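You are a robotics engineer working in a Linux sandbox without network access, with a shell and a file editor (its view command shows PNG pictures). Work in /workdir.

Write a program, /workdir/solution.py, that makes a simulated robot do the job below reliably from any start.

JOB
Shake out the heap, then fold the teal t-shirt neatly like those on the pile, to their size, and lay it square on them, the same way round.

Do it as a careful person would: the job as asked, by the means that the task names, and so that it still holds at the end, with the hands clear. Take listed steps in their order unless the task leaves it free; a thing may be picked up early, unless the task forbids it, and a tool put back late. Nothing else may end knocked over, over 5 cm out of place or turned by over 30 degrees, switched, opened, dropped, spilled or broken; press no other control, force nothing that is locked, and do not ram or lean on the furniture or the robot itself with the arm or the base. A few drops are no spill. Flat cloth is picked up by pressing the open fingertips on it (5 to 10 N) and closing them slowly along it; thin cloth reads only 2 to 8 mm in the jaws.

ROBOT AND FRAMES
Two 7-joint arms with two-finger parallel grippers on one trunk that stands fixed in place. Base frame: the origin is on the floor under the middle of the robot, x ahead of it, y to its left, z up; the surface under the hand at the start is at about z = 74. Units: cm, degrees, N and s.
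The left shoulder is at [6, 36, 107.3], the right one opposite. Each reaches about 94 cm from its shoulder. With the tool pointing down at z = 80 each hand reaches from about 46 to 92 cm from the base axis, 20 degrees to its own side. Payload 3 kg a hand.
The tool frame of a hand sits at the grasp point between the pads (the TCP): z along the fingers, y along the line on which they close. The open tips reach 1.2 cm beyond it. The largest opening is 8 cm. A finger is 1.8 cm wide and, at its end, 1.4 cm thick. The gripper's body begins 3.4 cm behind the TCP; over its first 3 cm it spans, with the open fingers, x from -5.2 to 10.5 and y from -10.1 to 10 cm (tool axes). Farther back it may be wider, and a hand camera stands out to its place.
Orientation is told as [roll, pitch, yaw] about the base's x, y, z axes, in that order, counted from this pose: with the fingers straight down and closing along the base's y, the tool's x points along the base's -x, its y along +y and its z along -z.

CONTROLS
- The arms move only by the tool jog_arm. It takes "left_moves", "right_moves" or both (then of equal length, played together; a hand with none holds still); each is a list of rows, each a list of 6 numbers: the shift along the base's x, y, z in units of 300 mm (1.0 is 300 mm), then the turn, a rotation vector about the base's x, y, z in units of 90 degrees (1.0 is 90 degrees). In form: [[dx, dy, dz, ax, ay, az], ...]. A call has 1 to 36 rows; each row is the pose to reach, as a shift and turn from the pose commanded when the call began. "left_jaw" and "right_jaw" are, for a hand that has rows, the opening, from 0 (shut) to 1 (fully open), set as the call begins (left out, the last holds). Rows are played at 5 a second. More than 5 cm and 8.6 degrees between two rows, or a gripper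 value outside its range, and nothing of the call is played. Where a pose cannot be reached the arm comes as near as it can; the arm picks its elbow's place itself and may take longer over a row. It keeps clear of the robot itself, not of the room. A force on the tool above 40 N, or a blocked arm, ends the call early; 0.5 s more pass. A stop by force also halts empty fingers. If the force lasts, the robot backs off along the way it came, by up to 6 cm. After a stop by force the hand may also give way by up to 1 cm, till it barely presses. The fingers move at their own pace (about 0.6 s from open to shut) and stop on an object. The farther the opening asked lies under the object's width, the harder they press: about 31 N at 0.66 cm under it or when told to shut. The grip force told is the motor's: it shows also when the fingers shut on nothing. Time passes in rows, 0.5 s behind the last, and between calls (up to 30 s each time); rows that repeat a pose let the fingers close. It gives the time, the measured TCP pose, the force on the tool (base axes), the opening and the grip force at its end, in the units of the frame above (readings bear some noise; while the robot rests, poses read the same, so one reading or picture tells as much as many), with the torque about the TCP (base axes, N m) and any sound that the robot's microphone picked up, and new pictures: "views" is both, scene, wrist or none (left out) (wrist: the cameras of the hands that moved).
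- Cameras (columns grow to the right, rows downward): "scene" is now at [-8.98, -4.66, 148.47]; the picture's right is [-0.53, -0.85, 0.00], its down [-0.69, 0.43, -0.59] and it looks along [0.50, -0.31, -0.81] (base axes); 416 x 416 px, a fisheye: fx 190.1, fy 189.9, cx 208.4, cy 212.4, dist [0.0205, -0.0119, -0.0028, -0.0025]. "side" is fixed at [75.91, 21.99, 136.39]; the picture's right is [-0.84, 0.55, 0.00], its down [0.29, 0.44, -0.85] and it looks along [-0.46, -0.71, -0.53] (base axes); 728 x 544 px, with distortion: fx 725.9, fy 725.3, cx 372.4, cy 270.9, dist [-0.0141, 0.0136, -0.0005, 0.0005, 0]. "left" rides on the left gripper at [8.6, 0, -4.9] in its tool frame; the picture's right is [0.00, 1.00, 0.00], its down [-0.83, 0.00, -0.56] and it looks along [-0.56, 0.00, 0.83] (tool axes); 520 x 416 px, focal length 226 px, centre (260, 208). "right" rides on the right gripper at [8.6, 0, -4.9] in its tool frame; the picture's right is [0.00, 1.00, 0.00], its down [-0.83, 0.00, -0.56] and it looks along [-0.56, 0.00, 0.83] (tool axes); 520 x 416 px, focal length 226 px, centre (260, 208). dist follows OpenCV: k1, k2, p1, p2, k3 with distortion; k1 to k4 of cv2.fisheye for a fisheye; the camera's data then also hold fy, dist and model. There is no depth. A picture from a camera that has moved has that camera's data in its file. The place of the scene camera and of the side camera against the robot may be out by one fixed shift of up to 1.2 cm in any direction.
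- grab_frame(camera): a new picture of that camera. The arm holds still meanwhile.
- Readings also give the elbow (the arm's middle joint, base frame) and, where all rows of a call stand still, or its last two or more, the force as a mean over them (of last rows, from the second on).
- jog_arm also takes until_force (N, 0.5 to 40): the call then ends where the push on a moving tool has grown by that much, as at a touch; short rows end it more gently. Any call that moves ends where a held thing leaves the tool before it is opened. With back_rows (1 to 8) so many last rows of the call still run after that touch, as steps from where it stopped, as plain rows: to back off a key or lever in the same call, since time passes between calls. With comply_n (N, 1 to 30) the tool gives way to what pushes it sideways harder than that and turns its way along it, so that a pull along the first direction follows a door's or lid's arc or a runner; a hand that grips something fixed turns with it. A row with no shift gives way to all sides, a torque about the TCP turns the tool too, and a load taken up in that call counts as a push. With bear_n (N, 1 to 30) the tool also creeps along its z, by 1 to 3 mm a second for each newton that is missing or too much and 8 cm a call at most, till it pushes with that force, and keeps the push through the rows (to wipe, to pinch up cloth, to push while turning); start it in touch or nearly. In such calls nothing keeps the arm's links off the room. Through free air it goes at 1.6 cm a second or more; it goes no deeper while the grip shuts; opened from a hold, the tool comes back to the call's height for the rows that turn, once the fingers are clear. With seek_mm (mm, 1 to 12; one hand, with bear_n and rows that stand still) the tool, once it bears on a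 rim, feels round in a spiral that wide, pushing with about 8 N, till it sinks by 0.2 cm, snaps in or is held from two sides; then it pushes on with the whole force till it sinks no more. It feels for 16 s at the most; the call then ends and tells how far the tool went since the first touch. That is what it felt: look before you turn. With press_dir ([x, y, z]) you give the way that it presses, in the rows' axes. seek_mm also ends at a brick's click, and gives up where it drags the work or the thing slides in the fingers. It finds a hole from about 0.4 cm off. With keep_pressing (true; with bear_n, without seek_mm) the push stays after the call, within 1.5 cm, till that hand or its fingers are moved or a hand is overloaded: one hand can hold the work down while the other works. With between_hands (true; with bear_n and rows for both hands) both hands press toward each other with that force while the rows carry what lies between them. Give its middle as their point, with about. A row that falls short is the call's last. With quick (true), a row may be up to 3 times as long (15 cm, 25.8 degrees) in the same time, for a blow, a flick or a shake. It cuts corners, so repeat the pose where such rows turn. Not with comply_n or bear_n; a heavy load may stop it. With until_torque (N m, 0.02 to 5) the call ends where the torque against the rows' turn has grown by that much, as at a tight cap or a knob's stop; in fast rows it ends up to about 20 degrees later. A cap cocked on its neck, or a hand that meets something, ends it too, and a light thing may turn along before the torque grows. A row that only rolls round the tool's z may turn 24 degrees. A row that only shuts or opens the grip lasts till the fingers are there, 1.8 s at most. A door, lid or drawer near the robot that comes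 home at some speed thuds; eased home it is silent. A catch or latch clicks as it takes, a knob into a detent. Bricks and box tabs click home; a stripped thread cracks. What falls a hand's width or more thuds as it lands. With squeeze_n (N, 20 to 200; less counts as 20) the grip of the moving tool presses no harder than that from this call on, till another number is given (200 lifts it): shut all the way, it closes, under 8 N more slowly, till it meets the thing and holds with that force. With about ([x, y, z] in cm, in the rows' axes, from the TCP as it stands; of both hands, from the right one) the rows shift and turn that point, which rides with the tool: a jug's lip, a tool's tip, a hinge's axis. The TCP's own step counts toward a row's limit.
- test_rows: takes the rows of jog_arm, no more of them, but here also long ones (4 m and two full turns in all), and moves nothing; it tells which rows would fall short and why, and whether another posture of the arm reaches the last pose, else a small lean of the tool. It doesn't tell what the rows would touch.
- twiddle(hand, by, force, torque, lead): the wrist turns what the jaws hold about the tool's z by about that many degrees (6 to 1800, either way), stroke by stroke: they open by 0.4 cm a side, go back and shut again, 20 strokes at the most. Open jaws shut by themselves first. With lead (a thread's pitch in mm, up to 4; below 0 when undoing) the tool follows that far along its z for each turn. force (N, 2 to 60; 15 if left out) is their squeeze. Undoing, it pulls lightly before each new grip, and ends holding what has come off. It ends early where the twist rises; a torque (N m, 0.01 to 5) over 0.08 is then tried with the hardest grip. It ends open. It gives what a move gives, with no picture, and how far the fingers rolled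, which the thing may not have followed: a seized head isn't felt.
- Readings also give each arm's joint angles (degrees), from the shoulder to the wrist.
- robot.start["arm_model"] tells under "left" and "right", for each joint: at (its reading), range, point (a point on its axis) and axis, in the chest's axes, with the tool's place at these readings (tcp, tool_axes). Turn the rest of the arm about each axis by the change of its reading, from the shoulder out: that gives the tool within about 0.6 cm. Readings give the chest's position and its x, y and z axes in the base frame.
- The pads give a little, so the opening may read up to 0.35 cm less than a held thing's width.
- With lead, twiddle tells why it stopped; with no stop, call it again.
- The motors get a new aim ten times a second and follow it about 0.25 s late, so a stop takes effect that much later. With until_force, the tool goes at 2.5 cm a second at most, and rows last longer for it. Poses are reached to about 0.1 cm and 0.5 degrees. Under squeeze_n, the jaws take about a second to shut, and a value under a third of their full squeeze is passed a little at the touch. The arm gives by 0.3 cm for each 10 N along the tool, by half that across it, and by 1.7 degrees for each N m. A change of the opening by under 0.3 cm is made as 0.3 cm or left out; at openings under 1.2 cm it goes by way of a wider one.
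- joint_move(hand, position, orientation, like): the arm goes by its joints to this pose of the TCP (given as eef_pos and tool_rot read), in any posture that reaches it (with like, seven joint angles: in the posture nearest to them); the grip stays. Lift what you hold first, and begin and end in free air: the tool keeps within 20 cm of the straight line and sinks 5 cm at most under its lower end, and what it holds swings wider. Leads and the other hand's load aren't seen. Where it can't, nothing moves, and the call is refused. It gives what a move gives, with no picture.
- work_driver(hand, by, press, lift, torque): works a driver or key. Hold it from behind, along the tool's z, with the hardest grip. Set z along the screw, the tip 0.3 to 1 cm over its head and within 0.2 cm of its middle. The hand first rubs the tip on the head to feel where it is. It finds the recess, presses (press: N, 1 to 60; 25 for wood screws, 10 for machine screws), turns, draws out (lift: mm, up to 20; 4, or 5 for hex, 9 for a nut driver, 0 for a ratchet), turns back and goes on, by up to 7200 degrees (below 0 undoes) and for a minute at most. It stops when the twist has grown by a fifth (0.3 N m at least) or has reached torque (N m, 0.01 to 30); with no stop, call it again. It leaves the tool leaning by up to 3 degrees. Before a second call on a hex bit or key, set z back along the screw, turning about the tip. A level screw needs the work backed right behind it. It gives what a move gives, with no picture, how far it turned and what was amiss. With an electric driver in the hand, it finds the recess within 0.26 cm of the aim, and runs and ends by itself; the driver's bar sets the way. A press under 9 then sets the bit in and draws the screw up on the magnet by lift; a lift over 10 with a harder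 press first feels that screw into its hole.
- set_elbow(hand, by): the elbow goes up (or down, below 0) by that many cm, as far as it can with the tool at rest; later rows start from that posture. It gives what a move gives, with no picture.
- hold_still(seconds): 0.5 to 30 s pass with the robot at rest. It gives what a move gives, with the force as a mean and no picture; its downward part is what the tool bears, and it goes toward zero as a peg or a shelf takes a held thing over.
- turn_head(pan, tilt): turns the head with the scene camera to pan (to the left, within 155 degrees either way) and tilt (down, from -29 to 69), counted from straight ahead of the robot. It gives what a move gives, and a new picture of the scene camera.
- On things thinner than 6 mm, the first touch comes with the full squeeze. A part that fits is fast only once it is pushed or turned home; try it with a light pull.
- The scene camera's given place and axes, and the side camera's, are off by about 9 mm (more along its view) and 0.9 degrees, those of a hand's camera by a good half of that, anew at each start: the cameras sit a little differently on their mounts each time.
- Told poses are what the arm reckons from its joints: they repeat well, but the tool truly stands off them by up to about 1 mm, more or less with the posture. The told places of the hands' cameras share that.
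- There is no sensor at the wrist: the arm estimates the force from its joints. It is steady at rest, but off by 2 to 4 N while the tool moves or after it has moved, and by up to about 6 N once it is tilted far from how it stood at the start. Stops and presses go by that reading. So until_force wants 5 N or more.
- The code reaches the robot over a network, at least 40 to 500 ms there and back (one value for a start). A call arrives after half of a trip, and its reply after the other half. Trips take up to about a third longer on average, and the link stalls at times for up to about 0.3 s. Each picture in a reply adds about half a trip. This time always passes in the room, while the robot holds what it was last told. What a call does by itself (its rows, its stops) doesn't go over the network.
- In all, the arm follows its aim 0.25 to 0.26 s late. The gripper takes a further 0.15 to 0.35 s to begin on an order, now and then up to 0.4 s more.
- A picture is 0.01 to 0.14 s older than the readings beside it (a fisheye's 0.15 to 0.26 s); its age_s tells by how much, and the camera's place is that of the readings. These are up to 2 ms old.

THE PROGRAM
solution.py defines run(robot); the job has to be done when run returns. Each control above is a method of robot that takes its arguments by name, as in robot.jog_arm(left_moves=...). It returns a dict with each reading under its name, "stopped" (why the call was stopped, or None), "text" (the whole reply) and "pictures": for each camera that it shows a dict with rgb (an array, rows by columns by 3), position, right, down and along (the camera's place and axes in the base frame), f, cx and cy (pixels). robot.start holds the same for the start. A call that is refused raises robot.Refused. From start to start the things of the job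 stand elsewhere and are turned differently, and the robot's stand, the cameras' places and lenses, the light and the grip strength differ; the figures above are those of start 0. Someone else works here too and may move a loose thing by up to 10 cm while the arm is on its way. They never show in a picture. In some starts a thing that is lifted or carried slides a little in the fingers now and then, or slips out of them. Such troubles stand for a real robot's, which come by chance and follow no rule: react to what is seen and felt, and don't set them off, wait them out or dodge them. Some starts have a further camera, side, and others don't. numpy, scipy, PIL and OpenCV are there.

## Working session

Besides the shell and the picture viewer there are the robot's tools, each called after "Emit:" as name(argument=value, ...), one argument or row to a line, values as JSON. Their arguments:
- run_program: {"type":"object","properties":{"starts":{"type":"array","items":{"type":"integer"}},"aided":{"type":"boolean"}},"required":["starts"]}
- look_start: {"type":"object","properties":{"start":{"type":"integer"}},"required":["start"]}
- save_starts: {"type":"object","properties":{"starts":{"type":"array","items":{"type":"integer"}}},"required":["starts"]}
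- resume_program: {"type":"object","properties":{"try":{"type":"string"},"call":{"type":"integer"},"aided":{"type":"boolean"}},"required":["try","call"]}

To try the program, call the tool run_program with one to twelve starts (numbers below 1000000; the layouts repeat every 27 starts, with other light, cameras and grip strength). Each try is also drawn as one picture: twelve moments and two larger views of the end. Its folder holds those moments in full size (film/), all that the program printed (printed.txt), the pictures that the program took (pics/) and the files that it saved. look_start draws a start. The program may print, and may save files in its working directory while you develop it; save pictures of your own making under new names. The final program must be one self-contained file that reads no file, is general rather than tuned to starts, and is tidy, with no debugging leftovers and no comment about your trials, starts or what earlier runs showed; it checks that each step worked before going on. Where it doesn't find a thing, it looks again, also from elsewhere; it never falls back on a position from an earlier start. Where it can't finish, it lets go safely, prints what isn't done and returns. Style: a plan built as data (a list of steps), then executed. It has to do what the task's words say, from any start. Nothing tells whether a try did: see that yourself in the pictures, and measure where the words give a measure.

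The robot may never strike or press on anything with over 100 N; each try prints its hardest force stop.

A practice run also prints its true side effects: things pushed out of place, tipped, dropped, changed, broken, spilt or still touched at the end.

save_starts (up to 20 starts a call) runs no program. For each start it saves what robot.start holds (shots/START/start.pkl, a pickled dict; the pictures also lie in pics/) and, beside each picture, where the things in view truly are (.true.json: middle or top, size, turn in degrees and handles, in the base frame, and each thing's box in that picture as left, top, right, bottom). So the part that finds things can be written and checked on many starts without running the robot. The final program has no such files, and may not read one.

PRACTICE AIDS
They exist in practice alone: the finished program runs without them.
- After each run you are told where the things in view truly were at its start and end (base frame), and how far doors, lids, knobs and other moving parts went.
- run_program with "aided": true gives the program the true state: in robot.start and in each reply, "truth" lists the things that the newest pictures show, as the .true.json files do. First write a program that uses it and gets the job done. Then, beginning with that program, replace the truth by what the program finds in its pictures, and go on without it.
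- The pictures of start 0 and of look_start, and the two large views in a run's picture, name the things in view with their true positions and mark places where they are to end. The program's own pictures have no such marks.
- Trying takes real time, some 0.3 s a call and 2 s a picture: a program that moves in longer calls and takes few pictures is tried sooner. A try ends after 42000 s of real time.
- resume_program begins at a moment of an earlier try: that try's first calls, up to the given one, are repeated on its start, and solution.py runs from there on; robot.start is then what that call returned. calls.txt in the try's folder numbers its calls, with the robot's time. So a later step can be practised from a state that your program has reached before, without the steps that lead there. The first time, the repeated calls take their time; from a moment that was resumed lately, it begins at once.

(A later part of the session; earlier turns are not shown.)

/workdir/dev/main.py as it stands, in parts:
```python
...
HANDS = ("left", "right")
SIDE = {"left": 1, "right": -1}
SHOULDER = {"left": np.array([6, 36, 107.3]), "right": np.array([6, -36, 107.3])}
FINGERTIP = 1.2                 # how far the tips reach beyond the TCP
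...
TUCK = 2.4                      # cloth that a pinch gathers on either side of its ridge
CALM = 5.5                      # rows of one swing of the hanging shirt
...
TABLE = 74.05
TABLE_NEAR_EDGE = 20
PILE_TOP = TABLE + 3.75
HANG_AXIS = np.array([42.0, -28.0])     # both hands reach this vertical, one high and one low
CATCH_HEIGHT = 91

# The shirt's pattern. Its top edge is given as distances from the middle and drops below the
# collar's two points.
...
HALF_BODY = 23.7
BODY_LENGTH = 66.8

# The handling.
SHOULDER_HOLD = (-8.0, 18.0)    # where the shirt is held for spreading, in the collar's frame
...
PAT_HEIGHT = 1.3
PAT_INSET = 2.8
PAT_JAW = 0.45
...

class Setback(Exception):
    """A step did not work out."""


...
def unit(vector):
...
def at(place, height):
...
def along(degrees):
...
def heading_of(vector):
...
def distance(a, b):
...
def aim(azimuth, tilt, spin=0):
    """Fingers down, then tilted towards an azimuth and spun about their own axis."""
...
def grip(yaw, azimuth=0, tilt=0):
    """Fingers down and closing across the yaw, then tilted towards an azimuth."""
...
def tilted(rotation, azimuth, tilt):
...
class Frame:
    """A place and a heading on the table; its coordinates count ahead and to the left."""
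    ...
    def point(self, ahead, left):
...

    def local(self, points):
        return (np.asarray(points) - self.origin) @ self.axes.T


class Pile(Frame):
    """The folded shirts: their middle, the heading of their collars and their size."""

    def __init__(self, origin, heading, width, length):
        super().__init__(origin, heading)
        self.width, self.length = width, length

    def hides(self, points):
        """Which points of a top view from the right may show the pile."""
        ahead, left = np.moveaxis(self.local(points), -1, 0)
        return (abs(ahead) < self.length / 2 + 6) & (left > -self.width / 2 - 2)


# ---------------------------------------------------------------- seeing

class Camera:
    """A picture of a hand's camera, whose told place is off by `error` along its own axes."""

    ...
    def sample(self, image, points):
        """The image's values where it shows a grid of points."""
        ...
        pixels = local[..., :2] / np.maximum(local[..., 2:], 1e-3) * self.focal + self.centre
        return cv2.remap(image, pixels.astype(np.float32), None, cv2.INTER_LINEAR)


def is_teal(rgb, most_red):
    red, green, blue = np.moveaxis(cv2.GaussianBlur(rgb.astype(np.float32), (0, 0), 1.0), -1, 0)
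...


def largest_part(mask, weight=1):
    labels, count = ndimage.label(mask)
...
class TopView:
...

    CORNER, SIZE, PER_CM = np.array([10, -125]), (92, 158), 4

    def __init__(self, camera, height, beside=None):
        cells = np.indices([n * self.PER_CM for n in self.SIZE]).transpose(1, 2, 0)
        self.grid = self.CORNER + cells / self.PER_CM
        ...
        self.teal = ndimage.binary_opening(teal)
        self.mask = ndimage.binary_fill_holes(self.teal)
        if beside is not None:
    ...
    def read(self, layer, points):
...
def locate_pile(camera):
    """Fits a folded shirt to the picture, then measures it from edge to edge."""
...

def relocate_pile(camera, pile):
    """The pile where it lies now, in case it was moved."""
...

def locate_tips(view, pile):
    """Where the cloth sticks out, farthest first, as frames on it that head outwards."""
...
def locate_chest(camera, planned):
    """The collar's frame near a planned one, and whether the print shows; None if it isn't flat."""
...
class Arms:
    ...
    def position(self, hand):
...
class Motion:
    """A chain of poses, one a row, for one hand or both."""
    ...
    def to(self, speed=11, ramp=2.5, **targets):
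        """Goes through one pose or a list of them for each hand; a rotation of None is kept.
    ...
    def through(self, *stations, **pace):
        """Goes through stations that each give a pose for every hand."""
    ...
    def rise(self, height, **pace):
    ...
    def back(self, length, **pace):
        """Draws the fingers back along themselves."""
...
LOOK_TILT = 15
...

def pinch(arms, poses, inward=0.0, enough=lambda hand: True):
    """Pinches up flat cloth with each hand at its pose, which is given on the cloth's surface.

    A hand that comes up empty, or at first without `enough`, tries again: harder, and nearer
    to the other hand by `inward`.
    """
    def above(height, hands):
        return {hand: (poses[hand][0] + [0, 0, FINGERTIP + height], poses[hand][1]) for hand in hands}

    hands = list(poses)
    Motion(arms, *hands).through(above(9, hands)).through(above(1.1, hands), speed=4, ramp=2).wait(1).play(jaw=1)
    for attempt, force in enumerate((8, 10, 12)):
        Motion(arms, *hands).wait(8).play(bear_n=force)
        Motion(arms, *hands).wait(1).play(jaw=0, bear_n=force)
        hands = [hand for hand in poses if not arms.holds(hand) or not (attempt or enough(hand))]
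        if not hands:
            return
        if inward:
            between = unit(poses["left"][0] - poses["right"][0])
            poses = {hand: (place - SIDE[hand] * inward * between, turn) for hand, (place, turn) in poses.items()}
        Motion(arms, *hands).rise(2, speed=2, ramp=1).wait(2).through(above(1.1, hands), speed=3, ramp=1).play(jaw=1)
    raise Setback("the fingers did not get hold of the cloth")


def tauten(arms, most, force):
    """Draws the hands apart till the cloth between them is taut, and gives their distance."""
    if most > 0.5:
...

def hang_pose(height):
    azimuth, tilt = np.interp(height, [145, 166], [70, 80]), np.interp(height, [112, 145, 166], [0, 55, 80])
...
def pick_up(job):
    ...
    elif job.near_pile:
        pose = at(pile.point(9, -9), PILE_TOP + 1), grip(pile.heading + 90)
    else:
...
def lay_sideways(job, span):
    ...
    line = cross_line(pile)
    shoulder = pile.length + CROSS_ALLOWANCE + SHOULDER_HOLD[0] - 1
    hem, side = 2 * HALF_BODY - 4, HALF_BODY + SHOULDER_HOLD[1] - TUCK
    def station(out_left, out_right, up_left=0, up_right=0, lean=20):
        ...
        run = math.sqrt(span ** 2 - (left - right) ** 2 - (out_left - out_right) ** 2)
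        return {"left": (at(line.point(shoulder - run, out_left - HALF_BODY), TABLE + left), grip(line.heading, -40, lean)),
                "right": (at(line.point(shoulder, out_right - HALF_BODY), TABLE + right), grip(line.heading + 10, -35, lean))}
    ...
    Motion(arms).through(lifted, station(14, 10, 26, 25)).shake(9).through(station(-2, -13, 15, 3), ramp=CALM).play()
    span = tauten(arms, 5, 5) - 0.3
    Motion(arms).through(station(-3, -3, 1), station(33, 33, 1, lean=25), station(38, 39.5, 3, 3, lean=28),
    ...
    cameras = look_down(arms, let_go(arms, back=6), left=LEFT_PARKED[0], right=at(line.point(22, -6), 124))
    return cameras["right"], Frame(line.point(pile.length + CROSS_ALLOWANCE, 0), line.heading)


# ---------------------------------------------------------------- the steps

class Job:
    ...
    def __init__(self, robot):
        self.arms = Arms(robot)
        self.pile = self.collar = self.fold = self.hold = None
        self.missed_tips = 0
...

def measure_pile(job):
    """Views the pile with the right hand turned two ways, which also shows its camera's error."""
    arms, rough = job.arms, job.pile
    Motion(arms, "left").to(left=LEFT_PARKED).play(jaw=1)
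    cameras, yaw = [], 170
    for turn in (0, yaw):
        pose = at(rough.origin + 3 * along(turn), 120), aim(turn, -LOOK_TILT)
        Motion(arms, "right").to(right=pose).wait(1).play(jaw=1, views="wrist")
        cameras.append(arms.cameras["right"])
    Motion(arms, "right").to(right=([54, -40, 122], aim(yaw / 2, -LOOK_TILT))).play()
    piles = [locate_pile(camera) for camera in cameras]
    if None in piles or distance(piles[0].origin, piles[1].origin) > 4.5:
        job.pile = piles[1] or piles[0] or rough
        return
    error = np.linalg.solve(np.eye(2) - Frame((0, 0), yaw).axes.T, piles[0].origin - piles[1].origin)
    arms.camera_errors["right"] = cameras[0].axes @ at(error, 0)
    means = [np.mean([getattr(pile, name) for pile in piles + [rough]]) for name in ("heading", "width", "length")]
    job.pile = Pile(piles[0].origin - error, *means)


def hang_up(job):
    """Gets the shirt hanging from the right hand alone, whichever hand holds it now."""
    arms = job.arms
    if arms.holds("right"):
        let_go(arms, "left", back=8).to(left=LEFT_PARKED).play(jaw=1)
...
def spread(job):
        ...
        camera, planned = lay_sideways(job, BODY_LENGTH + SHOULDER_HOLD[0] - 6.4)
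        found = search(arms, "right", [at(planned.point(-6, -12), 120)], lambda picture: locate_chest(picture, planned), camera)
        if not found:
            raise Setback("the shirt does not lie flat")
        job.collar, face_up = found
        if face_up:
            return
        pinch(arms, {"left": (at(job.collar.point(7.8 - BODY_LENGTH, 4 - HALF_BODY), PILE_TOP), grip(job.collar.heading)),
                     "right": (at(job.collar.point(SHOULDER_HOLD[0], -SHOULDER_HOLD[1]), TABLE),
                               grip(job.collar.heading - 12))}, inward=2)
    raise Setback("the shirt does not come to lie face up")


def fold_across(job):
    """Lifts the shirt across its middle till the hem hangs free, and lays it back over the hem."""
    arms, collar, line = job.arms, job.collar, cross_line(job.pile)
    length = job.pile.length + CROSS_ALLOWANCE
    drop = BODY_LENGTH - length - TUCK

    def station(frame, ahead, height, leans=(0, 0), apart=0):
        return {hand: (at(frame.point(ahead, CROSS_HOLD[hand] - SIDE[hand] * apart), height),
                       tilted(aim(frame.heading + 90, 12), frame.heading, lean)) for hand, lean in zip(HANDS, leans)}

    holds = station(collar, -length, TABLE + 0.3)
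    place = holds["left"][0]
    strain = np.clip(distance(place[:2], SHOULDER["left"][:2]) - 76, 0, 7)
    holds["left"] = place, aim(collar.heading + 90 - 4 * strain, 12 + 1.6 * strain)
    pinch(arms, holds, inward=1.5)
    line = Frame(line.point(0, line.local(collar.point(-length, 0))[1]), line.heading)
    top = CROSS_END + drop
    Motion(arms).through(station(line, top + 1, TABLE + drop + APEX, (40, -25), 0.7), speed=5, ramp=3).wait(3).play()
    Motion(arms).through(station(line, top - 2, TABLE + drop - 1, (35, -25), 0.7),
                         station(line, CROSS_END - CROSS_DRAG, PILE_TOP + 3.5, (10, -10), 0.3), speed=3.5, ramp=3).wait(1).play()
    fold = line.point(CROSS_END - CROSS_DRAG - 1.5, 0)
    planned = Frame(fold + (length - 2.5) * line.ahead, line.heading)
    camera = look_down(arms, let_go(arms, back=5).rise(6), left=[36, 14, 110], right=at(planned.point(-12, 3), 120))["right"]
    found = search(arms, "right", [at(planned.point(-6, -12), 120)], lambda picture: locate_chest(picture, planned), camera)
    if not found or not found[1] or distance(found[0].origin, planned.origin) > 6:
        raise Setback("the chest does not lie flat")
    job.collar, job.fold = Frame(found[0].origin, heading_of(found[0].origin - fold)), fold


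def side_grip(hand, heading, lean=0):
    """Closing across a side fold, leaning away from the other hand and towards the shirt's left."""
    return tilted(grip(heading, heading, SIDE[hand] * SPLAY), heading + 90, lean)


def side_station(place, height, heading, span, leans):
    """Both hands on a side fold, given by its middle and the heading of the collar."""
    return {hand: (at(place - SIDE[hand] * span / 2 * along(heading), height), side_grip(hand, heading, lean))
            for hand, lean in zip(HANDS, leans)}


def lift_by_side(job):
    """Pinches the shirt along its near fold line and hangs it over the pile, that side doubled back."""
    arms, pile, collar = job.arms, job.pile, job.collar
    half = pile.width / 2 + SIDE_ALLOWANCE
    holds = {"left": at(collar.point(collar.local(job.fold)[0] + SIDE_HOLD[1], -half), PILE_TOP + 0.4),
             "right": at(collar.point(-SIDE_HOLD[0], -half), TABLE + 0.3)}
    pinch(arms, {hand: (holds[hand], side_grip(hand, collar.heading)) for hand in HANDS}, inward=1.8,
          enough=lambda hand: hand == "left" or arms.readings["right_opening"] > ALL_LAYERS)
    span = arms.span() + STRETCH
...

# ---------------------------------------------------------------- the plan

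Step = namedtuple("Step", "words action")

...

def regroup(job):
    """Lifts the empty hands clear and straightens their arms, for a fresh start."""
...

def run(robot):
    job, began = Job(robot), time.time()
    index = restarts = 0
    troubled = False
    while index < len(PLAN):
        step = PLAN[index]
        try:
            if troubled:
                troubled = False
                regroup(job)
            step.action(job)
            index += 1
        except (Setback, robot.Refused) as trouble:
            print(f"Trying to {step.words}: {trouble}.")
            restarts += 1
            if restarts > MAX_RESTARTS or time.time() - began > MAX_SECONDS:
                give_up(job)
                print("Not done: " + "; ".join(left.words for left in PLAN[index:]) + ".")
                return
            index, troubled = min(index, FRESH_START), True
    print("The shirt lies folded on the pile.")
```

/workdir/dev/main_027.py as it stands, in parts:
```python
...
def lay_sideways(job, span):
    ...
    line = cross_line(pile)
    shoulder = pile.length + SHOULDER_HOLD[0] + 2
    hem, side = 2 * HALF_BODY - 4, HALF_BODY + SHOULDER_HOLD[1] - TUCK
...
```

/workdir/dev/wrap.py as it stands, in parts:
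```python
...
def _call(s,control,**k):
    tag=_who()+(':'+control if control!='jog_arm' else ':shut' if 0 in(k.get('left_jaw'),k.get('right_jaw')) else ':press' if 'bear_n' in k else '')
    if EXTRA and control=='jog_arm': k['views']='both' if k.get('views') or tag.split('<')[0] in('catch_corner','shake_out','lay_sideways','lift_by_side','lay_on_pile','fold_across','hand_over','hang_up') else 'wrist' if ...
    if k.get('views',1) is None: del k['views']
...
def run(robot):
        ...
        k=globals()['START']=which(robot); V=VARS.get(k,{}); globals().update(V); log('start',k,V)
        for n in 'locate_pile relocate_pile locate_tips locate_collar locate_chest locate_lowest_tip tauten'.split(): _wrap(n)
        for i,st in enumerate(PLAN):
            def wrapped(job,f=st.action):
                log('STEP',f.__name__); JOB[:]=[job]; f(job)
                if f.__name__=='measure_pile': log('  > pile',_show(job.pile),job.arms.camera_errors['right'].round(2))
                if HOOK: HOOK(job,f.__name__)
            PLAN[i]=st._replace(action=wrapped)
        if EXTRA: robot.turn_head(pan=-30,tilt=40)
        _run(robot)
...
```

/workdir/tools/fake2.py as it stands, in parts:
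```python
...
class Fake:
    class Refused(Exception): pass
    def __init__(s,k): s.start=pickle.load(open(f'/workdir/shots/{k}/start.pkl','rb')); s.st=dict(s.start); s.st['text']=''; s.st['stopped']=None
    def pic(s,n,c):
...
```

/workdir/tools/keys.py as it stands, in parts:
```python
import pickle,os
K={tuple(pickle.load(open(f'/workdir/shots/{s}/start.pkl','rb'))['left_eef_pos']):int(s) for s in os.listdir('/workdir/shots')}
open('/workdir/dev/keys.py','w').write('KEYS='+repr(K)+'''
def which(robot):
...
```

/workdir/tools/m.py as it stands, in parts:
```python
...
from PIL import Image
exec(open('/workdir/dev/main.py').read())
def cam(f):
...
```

View /tmp/n10.png

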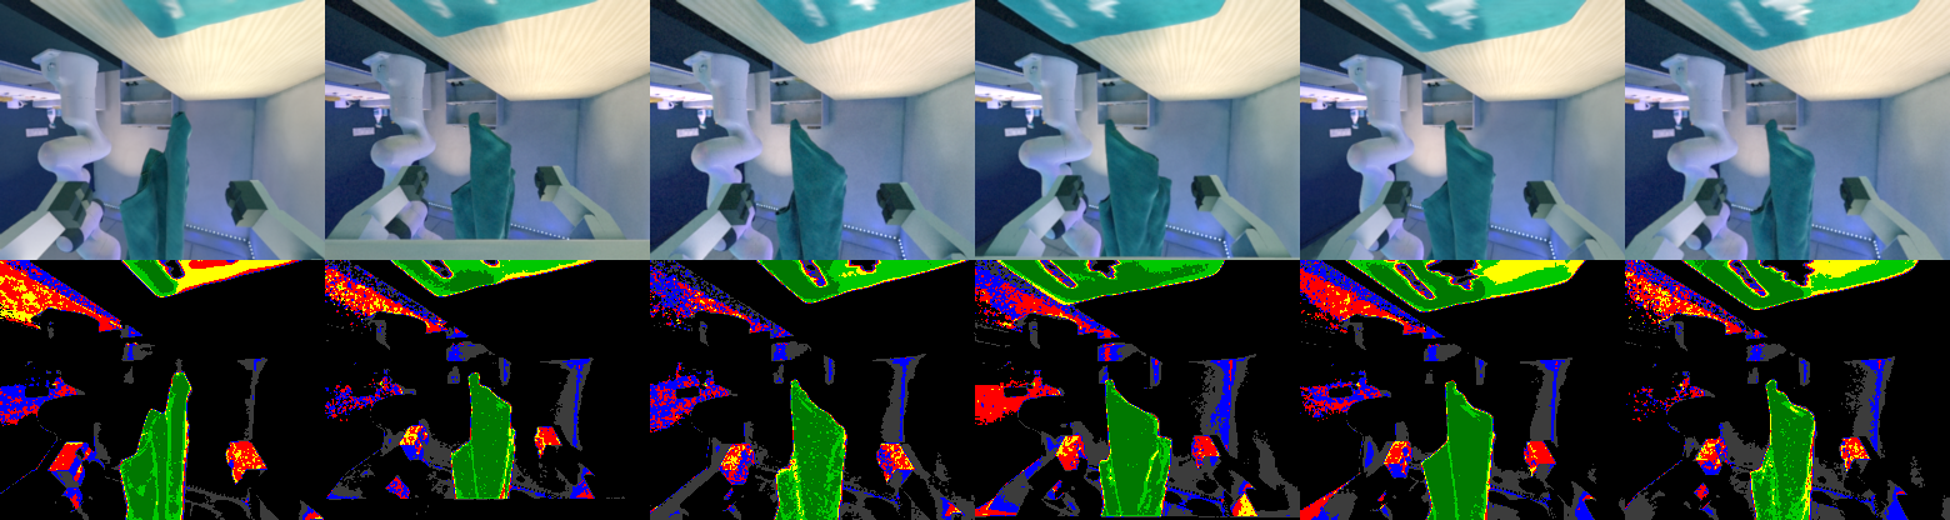

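```bash
cd /workdir && cp dev/main.py dev/main_031.py && python - <<'E'
s=open('dev/main.py').read()
def rep(a,b):
    global s
    assert s.count(a)==1,(a,s.count(a))
    s=s.replace(a,b)
def between(a,b,new):
    global s
    assert s.count(a)==1,(a,s.count(a)); i=s.index(a); j=s.index(b,i)
    s=s[:i]+new+s[j:]

between("# The handling.","class Setback",'''# Spreading.
SHOULDER_HOLD = (-8.0, 18.0)    # where the shirt is held, in the collar's frame
SPREAD_HEADING = -95
SPREAD_GAP = 7.3                # from the pile to the line of the cross fold

# The cross fold, which takes the hem under.
CROSS_HOLD = {"left": -19.5, "right": 16.0}     # its pinches, from the shirt's middle
CROSS_ALLOWANCE = {"left": 1.0, "right": 0.0}   # their distance from the collar, over the pile's length
CROSS_SHIFT = 15.5              # how far it is carried towards the pile
CROSS_DRAG = 3.5                # how far it is then drawn on, which pulls both layers smooth

# The side folds.
SIDE_HOLD = {"left": 2.3, "right": 9.2}         # their pinches, from the cross fold and from the collar
SIDE_ALLOWANCE = 0.3            # cloth that goes into the bend
ALL_LAYERS = 0.58               # the opening above which a pinch holds the hem as well as the chest
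STRETCH = 0.8                   # how far the hands part to keep the fold line taut
OVERSHOOT = 1.2                 # how far beyond the pile's edge the shirt is let down

# Patting.
PAT_HEIGHT = 1.3                # of the fingertips above the pile
PAT_INSET = 2.8                 # from its edges

# What passes as neat, and how long to keep trying.
MOST_OVERHANG = 2.3
MOST_ASKEW = (2.2, 6)           # to the side, and in degrees
MOST_CREASED = 5.5              # square cm
MAX_SETBACKS = 10
MAX_SECONDS = 26000


''')
rep("PILE_TOP = TABLE + 3.75\n","PILE_TOP = TABLE + 3.75\nFOLDED_TOP = PILE_TOP + 2.5\n")
rep("CATCH_HEIGHT = 91\n","CATCH_HEIGHT = 91\nPER_CM = 4                      # cells of a map\n")

between("class Pile(Frame):","# ---------------------------------------------------------------- seeing",'''class Pile(Frame):
    """The folded shirts: their middle, the heading of their collars, their size and their print."""

    def __init__(self, origin, heading, width, length, motif=None):
        super().__init__(origin, heading)
        self.width, self.length, self.motif = width, length, motif

    def hides(self, points):
        """Which points of a top view from the right may show the pile."""
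        ahead, left = np.moveaxis(self.local(points), -1, 0)
        return (abs(ahead) < self.length / 2 + 6) & (left > -self.width / 2 - 2)

    def overhang(self, points):
        return (abs(self.local(points)) - [self.length / 2, self.width / 2]).max(-1)


''')
rep('''    def local(self, points):
        return (np.asarray(points) - self.origin) @ self.axes.T
''','''    def local(self, points):
        return (np.asarray(points) - self.origin) @ self.axes.T

    def square(self, reach):
        """A grid of points about the origin."""
        marks = np.arange(-reach, reach, 1 / PER_CM)
        return np.dstack(np.meshgrid(marks, marks, indexing="ij")) @ self.axes + self.origin
''')
between("def is_teal(","def largest_part",'''    def chart(self, grid, height):
        """The picture as a map of a level grid of points."""
        return self.sample(self.rgb, np.dstack([grid, np.full(grid.shape[:2], height)]))


def redness(rgb):
    """Red over green: low on the cloth, about 1 on its print and on the table."""
    red, green, _ = np.moveaxis(cv2.GaussianBlur(rgb.astype(np.float32), (0, 0), 1.0), -1, 0)
    return np.minimum((red + 2) / (green + 2), 1)


def is_teal(rgb, most_red):
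    _, green, blue = np.moveaxis(cv2.GaussianBlur(rgb.astype(np.float32), (0, 0), 1.0), -1, 0)
    return (redness(rgb) < most_red) & (blue < 2.1 * green) & (blue > 0.72 * green)


def lit_cloth(rgb):
    """Tells cloth from the table, its shadows and the dark floor, by the cloth's colour in this light."""
    sure = is_teal(rgb, 0.5) & (rgb[..., 1] > 30)
    if not sure.any():
        return sure
    bright = rgb[..., 1] > 0.33 * np.median(rgb[sure, 1])
    return ndimage.binary_opening(is_teal(rgb, np.median(redness(rgb)[sure]) + 0.4) & bright)


''')
rep("cv2.INTER_LINEAR)\n\n\n    def chart","cv2.INTER_LINEAR)\n\n    def chart")
between("    CORNER, SIZE, PER_CM =","        self.mask = ndimage.binary_fill_holes(self.teal)",'''    CORNER, SIZE = np.array([10, -125]), (92, 158)

    def __init__(self, camera, height, beside=None):
        self.grid = self.CORNER + np.indices([n * PER_CM for n in self.SIZE]).transpose(1, 2, 0) / PER_CM
        self.teal = lit_cloth(camera.chart(self.grid, height)) & (self.grid[..., 0] > TABLE_NEAR_EDGE)
''')
s=s.replace("self.PER_CM","PER_CM")
between("def relocate_pile(","def locate_tips",'''def locate_print(camera, pile, height):
    """The frame of a shirt on or near the pile, found by the pile's print; None if none shows."""
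    best, found = 0.7, None
    for turn in range(-24, 25):
        frame = Frame(pile.origin, pile.heading + turn)
        scores = cv2.matchTemplate(redness(camera.chart(frame.square(23), height)), pile.motif, cv2.TM_CCOEFF_NORMED)
        if scores.max() > best:
            shift = np.subtract(np.unravel_index(scores.argmax(), scores.shape), len(scores) // 2) / PER_CM
            best, found = scores.max(), Frame(frame.point(*shift), frame.heading)
    return found


def relocate_pile(camera, pile):
    """The pile where it lies now, in case it was moved."""
    frame = locate_print(camera, pile, PILE_TOP)
    if frame is None or (distance(frame.origin, pile.origin) < 1.3 and abs(frame.heading - pile.heading) < 3.5):
        return pile
    return Pile(frame.origin, frame.heading, pile.width, pile.length, pile.motif)


def survey_top(camera, pile):
    """The points that the cloth on the pile covers, and the area of its creases."""
    grid = pile.square(26)
    rgb = camera.chart(grid, FOLDED_TOP - 0.5)
    teal = lit_cloth(rgb)
    cloth = largest_part(ndimage.binary_fill_holes(teal))
    plain = ndimage.binary_erosion(cloth & teal, iterations=7)
    shade = np.log(cv2.GaussianBlur(rgb[..., 1].astype(np.float32), (0, 0), 1.2) + 5)
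    creased = cv2.morphologyEx(shade, cv2.MORPH_BLACKHAT, np.ones((9, 9))) > 0.12
    return grid[cloth], (creased & plain).sum() / PER_CM ** 2


''')

between("def pinch(arms","def tauten",'''def pinch(arms, poses, inward=0.0, enough=lambda hand: True):
    """Pinches up flat cloth with each hand at its pose, which is given on the cloth's surface.

    A hand that comes up empty, or at first without `enough`, spreads the cloth again and has
    another go: harder, and nearer to the other hand by `inward`.
    """
    def above(height):
        return {hand: (poses[hand][0] + [0, 0, FINGERTIP + height], poses[hand][1]) for hand in hands}

    hands = list(poses)
    Motion(arms, *hands).through(above(9)).through(above(1.1), speed=4, ramp=2).wait(1).play(jaw=1)
    for attempt, force in enumerate((8, 10, 12)):
        Motion(arms, *hands).wait(8).play(bear_n=force)
        Motion(arms, *hands).wait(1).play(jaw=0, bear_n=force)
        hands = [hand for hand in poses if not arms.holds(hand) or not (attempt or enough(hand))]
        if not hands:
            return
        if inward:
            between = unit(poses["left"][0] - poses["right"][0])
            poses = {hand: (place - SIDE[hand] * inward * between, turn) for hand, (place, turn) in poses.items()}
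        Motion(arms, *hands).wait(6).play(jaw=1, bear_n=force)
        Motion(arms, *hands).rise(2.5, speed=2, ramp=1).through(above(2.5), above(1.1), speed=3, ramp=1).play()
    raise Setback("the fingers did not get hold of the cloth")


''')
rep("pose = at(pile.point(9, -9), PILE_TOP + 1), grip(pile.heading + 90)","pose = at(pile.point(*REDO_HOLD[:2]), PILE_TOP + 2), grip(pile.heading + REDO_HOLD[2])")
rep("# Patting.","REDO_HOLD = (12.5, -8, 0)\n\n# Patting.")
rep("shoulder = pile.length + CROSS_ALLOWANCE + SHOULDER_HOLD[0] - 1","shoulder = pile.length + SHOULDER_HOLD[0]")
rep("Frame(line.point(pile.length + CROSS_ALLOWANCE, 0), line.heading)","Frame(line.point(pile.length + 1, 0), line.heading)")
between('''        return {"left": (at(line.point(shoulder - run''',"    span = tauten",'''        places = line.point(shoulder - run, out_left - HALF_BODY), line.point(shoulder, out_right - HALF_BODY)
        return {"left": (at(places[0], TABLE + left), grip(line.heading, -40, lean)),
                "right": (at(places[1], TABLE + right), grip(line.heading + 10, -35, lean))}

    lifted = {"left": ([38, -27, 106], grip(-75, -65, 40)), "right": ([54, -68, 102], grip(-60))}
    clear_of_pile = {"left": ([43, -33, 124], grip(-80, -65, 45)), "right": ([48, -80, 124], grip(-75, -35, 20))}
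    hang = Motion(arms).through(lifted, clear_of_pile, station(14, 10, 26, 25)).shake(9)
    hang.through(station(-2, -13, 15, 3), ramp=CALM).play()
''')
rep("self.pile = self.collar = self.fold = self.hold = None","self.pile = self.first_pile = self.collar = self.fold = self.hold = None")

between("def measure_pile(job):","def hang_up(job):",'''def measure_pile(job):
    """Views the pile with the right hand turned two ways, which also shows the cameras' errors."""
    arms, rough, overview = job.arms, job.pile, job.arms.cameras["left"]
    Motion(arms, "left").to(left=LEFT_PARKED).play(jaw=1)
    cameras, yaw = [], 170
    for turn in (0, yaw):
        pose = at(rough.origin + 3 * along(turn), 120), aim(turn, -LOOK_TILT)
        Motion(arms, "right").to(right=pose).wait(1).play(jaw=1, views="wrist")
        cameras.append(arms.cameras["right"])
    Motion(arms, "right").to(right=([54, -40, 122], aim(yaw / 2, -LOOK_TILT))).play()
    piles = [locate_pile(camera) for camera in cameras]
    if None in piles or distance(piles[0].origin, piles[1].origin) > 4.5:
        raise Setback("the two views of the pile do not agree")
    error = np.linalg.solve(np.eye(2) - Frame((0, 0), yaw).axes.T, piles[0].origin - piles[1].origin)
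    arms.camera_errors["right"] = cameras[0].axes @ at(error, 0)
    heading, width, length = np.mean([(pile.heading, pile.width, pile.length) for pile in piles], axis=0)
    motif = redness(cameras[0].chart(Frame(piles[0].origin, heading).square(11), PILE_TOP))
    job.pile = job.first_pile = Pile(piles[0].origin - error, heading, width, length, motif)
    seen = locate_print(overview, job.pile, PILE_TOP)
    if seen and distance(seen.origin, job.pile.origin) < 2.5:
        arms.camera_errors["left"] = overview.axes @ at(seen.origin - job.pile.origin, 0)


''')

between("def fold_across(job):","# ---------------------------------------------------------------- the plan",'''def fold_across(job):
    """Lifts the shirt across its middle till the hem hangs free, and lays it back over the hem."""
    arms, collar, pile = job.arms, job.collar, job.pile
    places = {hand: collar.point(-pile.length - CROSS_ALLOWANCE[hand], CROSS_HOLD[hand]) for hand in HANDS}
    strain = {"left": np.clip(distance(places["left"], SHOULDER["left"][:2]) - 76, 0, 7), "right": 0}
    pinch(arms, {hand: (at(places[hand], TABLE + 0.3),
                        aim(collar.heading + 90 - 4 * strain[hand], 12 + 1.6 * strain[hand])) for hand in HANDS},
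          inward=1.5)
    line = cross_line(pile)
    line = Frame(line.point(-CROSS_SHIFT, line.local(collar.point(-pile.length, 0))[1]), line.heading)

    def station(ahead, height, leans, apart):
        return {hand: (at(line.point(ahead, CROSS_HOLD[hand] - SIDE[hand] * apart), height),
                       tilted(aim(line.heading + 90, 12), line.heading, lean)) for hand, lean in zip(HANDS, leans)}

    drop = BODY_LENGTH - pile.length - TUCK - 1
    Motion(arms).through(station(drop + 1, TABLE + drop + 4.5, (40, -25), 0.7), speed=5, ramp=3).wait(3).play()
    Motion(arms).through(station(drop - 2, TABLE + drop - 1, (35, -25), 0.7),
                         station(-CROSS_DRAG, PILE_TOP + 3.5, (10, -10), 0.3), speed=3.5, ramp=3).wait(1).play()
    fold = line.point(-CROSS_DRAG - 1.5, 0)
    planned = Frame(fold + (pile.length - 1.5) * line.ahead, line.heading)
    retreat = let_go(arms, back=5).rise(6)
    camera = look_down(arms, retreat, left=[36, 14, 110], right=at(planned.point(-12, 3), 120))["right"]
    collar, face_up = find_chest(arms, camera, planned)
    if not face_up or distance(collar.origin, planned.origin) > 6:
        raise Setback("the chest did not stay flat")
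    job.collar, job.fold = Frame(collar.origin, heading_of(collar.origin - fold)), fold


def lift_by_side(job):
    """Pinches the shirt along its near fold line and hangs it over the pile, that side doubled back."""
    arms, pile, collar = job.arms, job.pile, job.collar
    half, length = pile.width / 2 + SIDE_ALLOWANCE, distance(collar.origin, job.fold)
    holds = {"left": at(collar.point(SIDE_HOLD["left"] - length, -half), PILE_TOP + 0.4),
             "right": at(collar.point(-SIDE_HOLD["right"], -half), TABLE + 0.3)}
    pinch(arms, {hand: (holds[hand], grip(collar.heading)) for hand in HANDS}, inward=1.8,
          enough=lambda hand: hand == "left" or arms.readings["right_opening"] > ALL_LAYERS)
    span = arms.span() + STRETCH
    start = (arms.position("left") + arms.position("right"))[:2] / 2
    job.hold = collar.local(start)[0] + length / 2 + 0.3
    lift = Motion(arms).through(side_station(start + [9, 2], 100, collar.heading, span, (0, 0)),
                                side_station(start + [8, 10], 127, collar.heading + 25, span, (0, 10)), speed=8)
    lift.shake(7).through(*(hover(job, span, rest) for rest in (40, 20, 0)), speed=7, ramp=CALM)
    lift.wait(2).play(views="wrist")
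    job.pile = relocate_pile(arms.cameras["left"], pile)
    if job.pile is not pile:
        Motion(arms).through(hover(job, span), speed=3, ramp=CALM).wait(2).play()


def lay_on_pile(job):
    """Lays the far side down first, moving to the left, and brings the chest back over it."""
    arms, pile, span = job.arms, job.pile, job.arms.span()
    half, chest = pile.width / 2, pile.width - TUCK

    def station(left, up, leans, slack=0):
        return side_station(pile.point(job.hold, left), PILE_TOP + up, pile.heading, span - slack, leans)

    Motion(arms).through(station(half + OVERSHOOT, chest + 0.5, (-10, 25)), speed=3.5, ramp=CALM).play()
    arc = [station(half - chest / 2, 0.72 * chest, (-10, 25)), station(3 - half, 6.6, (20, 40)),
           station(2.2 - half, 3.2, (20, 40), STRETCH)]
    Motion(arms).through(*arc, speed=3.5, ramp=3).wait(1).play()
    look_down(arms, let_go(arms, back=5).rise(8), left=[32, 24, 112], right=at(pile.origin + [2, -2], 118))


def smooth(job):
    """Pats the folded edges flat, from one shoulder round to the other."""
    arms, pile = job.arms, job.pile
    marks = np.linspace(pile.length / 2 - 8, 3.5 - pile.length / 2, 4)
    side = [(ahead, pile.width / 2 - PAT_INSET) for ahead in marks]
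    spots = [(ahead, -left) for ahead, left in side] + [(marks[-1], 0)] + side[::-1] + MORE_PATS
    pats = Motion(arms, "right").to(right=(at(pile.point(*spots[0]), PILE_TOP + 12), grip(pile.heading + 90)))
    stroke = 7 - PAT_HEIGHT - FINGERTIP
    for spot in spots:
        pats.to(speed=4.5, ramp=1, right=(at(pile.point(*spot), PILE_TOP + 7), None))
        pats.rise(-stroke, speed=2.2, ramp=1.5).wait(1).play(jaw=0.45)
        pats = Motion(arms, "right").rise(stroke, speed=4.5, ramp=1)
    look_down(arms, pats, right=at(pile.origin + [2, -2], 118))


def inspect(job):
    """Checks that the shirt lies on the pile face up, square, within its edges and smooth."""
    pile, camera = job.pile, job.arms.cameras["right"]
    shirt = locate_print(camera, pile, FOLDED_TOP)
    if shirt is None:
        raise Setback("the chest does not show on top, the same way round as on the pile")
    if abs(pile.local(shirt.origin)[1]) > MOST_ASKEW[0] or abs(shirt.heading - pile.heading) > MOST_ASKEW[1]:
        raise Setback("the shirt lies askew")
    cloth, creases = survey_top(camera, pile)
    overhang = np.minimum(pile.overhang(cloth), job.first_pile.overhang(cloth)).max()
    if overhang > MOST_OVERHANG:
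        raise Setback(f"the shirt overhangs the pile by {overhang:.1f} cm")
    if creases > MOST_CREASED:
        raise Setback("the shirt is creased")


''')
rep("PAT_INSET = 2.8 ","MORE_PATS = []\nPAT_INSET = 2.8 ")
rep('''        found = search(arms, "right", [at(planned.point(-6, -12), 120)], lambda picture: locate_chest(picture, planned), camera)
        if not found:
            raise Setback("the shirt does not lie flat")
        job.collar, face_up = found
''','''        job.collar, face_up = find_chest(arms, camera, planned)
''')
rep('''        pinch(arms, {"left": (at(job.collar.point(7.8 - BODY_LENGTH, 4 - HALF_BODY), PILE_TOP), grip(job.collar.heading)),
                     "right": (at(job.collar.point(SHOULDER_HOLD[0], -SHOULDER_HOLD[1]), TABLE),
                               grip(job.collar.heading - 12))}, inward=2)
''','''        hem = job.collar.point(7.8 - BODY_LENGTH, 4 - HALF_BODY)
        shoulder = job.collar.point(SHOULDER_HOLD[0], -SHOULDER_HOLD[1])
        pinch(arms, {"left": (at(hem, PILE_TOP), grip(job.collar.heading)),
                     "right": (at(shoulder, TABLE), grip(job.collar.heading - 12))}, inward=2)
''')
rep("def hang_pose(height):",'''def find_chest(arms, camera, planned):
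    """The collar's frame of the shirt that was just laid down, and whether it lies face up."""
    found = search(arms, "right", [at(planned.point(-6, -12), 120)],
                   lambda picture: locate_chest(picture, planned), camera)
    if not found:
        raise Setback("the shirt does not lie flat")
    return found


def hang_pose(height):''')
rep("# ---------------------------------------------------------------- the steps",'''def side_station(place, height, heading, span, leans):
    """Both hands on a side fold, given by its middle and the heading of the collar."""
    return {hand: (at(place - SIDE[hand] * span / 2 * along(heading), height),
                   tilted(grip(heading), heading + 90, lean)) for hand, lean in zip(HANDS, leans)}


def hover(job, span, rest=0):
    """The side fold high over the pile's right edge, with `rest` degrees still to turn."""
    pile = job.pile
    place = pile.point(job.hold, pile.width / 2 + OVERSHOOT - 25)
    return side_station(place, 129, pile.heading - rest, span, np.multiply((-30, 25), 1 - rest / 70))


# ---------------------------------------------------------------- the steps''')
between('Step = namedtuple(',"def regroup",'''Step = namedtuple("Step", "words action fallback")

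PLAN = [
    Step("find the pile", find_pile, fallback=find_pile),
    Step("measure the pile", measure_pile, fallback=find_pile),
    Step("hang the shirt from the right hand", hang_up, fallback=hang_up),
    Step("catch its lowest corner", catch_corner, fallback=hang_up),
    Step("shake it out", shake_out, fallback=hang_up),
    Step("spread it face up", spread, fallback=hang_up),
    Step("fold its hem under", fold_across, fallback=hang_up),
    Step("lift it by one side", lift_by_side, fallback=hang_up),
    Step("lay it on the pile with its sides folded under", lay_on_pile, fallback=hang_up),
    Step("pat it smooth", smooth, fallback=hang_up),
    Step("check that it lies neatly", inspect, fallback=hang_up),
]


''')
s=s[:s.index("def run(robot):")]+'''def run(robot):
    job, began = Job(robot), time.time()
    actions = [step.action for step in PLAN]
    index = setbacks = 0
    troubled = False
    while index < len(PLAN):
        step = PLAN[index]
        try:
            if troubled:
                troubled = False
                regroup(job)
            step.action(job)
            index += 1
        except (Setback, robot.Refused) as trouble:
            print(f"Trying to {step.words}: {trouble}.")
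            setbacks += 1
            if setbacks > MAX_SETBACKS or time.time() - began > MAX_SECONDS:
                give_up(job)
                print("Not done: " + "; ".join(left.words for left in PLAN[index:]) + ".")
                return
            index, troubled = actions.index(step.fallback), True
    print("The shirt lies folded on the pile.")
'''
open('dev/main.py','w').write(s)

w=open('dev/wrap.py').read()
w=w.replace("""            PLAN[i]=st._replace(action=wrapped)
""","""            W[st.action]=wrapped; PLAN[i]=st._replace(action=wrapped,fallback=W[st.fallback])
""").replace("        for i,st in enumerate(PLAN):","        W={}\n        for i,st in enumerate(PLAN):")
w=w.replace("'locate_pile relocate_pile","'locate_pile locate_print relocate_pile").replace("job.arms.camera_errors['right'].round(2))","job.arms.camera_errors['right'].round(2),job.arms.camera_errors['left'].round(2))")
w=w.replace("else 'wrist' if ':shut' in tag else None","else 'wrist' if ':shut' in tag or tag.startswith('smooth') or (':press' in tag and 1 in(k.get('left_jaw'),k.get('right_jaw'))) else None")
open('dev/wrap.py','w').write(w)
E
python - <<'E'
import pickle,os
K={tuple(pickle.load(open(f'/workdir/shots/{k}/start.pkl','rb'))['left_eef_pos']):int(k) for k in os.listdir('/workdir/shots')}
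print(len(K))
L=open('/workdir/dev/keys.py').read().split('\n'); L[0]='KEYS='+repr(K); open('/workdir/dev/keys.py','w').write('\n'.join(L))
E
awk 'length>120{print FILENAME": "FNR": "length}' dev/main.py; python -m pyflakes dev/main.py; cat tools/fake2.py
```

```text
51
import sys,os,pickle; os.makedirs('/tmp/dry',exist_ok=True); os.chdir('/tmp/dry')
k=int(sys.argv[1]); exec(open('/workdir/solution.py').read()); SAVE=False
class Fake:
    class Refused(Exception): pass
    def __init__(s,k): s.start=pickle.load(open(f'/workdir/shots/{k}/start.pkl','rb')); s.st=dict(s.start); s.st['text']=''; s.st['stopped']=None
    def pic(s,n,c):
        from PIL import Image
        f=f'/workdir/runs/023_start{k}/p{n:03d}_{c}'; p=json.load(open(f+'.json')); p['rgb']=np.array(Image.open(f+'.png')); return p
    def rep(s,views=None):
        r=dict(s.st); r['pictures']={'left':s.pic(1,'left'),'right':s.pic(3 if r['right_eef_pos'][1]>-30 else 1,'right')} if views else {}; return r
    def turn_head(s,**k): return s.rep()
    def joint_move(s,hand,position,orientation,like): s.st[hand+'_eef_pos']=position; s.st[hand+'_tool_rot']=orientation; return s.rep()
    def set_elbow(s,**k): s.st['right_elbow']=[6,-36,140]; return s.rep()
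    def jog_arm(s,views=None,quick=False,**k):
        ns={len(k[h+'_moves']) for h in HANDS if h+'_moves' in k}; assert len(ns)==1 and 1<=min(ns)<=36,ns
        for h in HANDS:
            if h+'_moves' in k:
                p0=np.array(s.st[h+'_eef_pos']); Rs=Rotation.from_euler('xyz',s.st[h+'_tool_rot'],degrees=True).as_matrix()@TOOL_DOWN; pp,RR=p0,Rs
                for m in k[h+'_moves']:
                    p=p0+30*np.array(m[:3]); R=Rotation.from_rotvec(np.array(m[3:])*np.pi/2).as_matrix()@Rs
                    assert distance(p,pp)<=(15 if quick else 5) and np.linalg.norm(turn_between(RR,R))<(25.8 if quick else 8.6),(h,p,pp,turn_between(RR,R)); pp,RR=p,R
                s.st[h+'_eef_pos']=p.round(2).tolist(); s.st[h+'_tool_rot']=Rotation.from_matrix(R@TOOL_DOWN).as_euler('xyz',degrees=True).tolist()
        s.st['t']=round(s.st['t']+.2*min(ns)+.8,1); return s.rep(views)
run(Fake(k))
python3.13: No module named pyflakes
```

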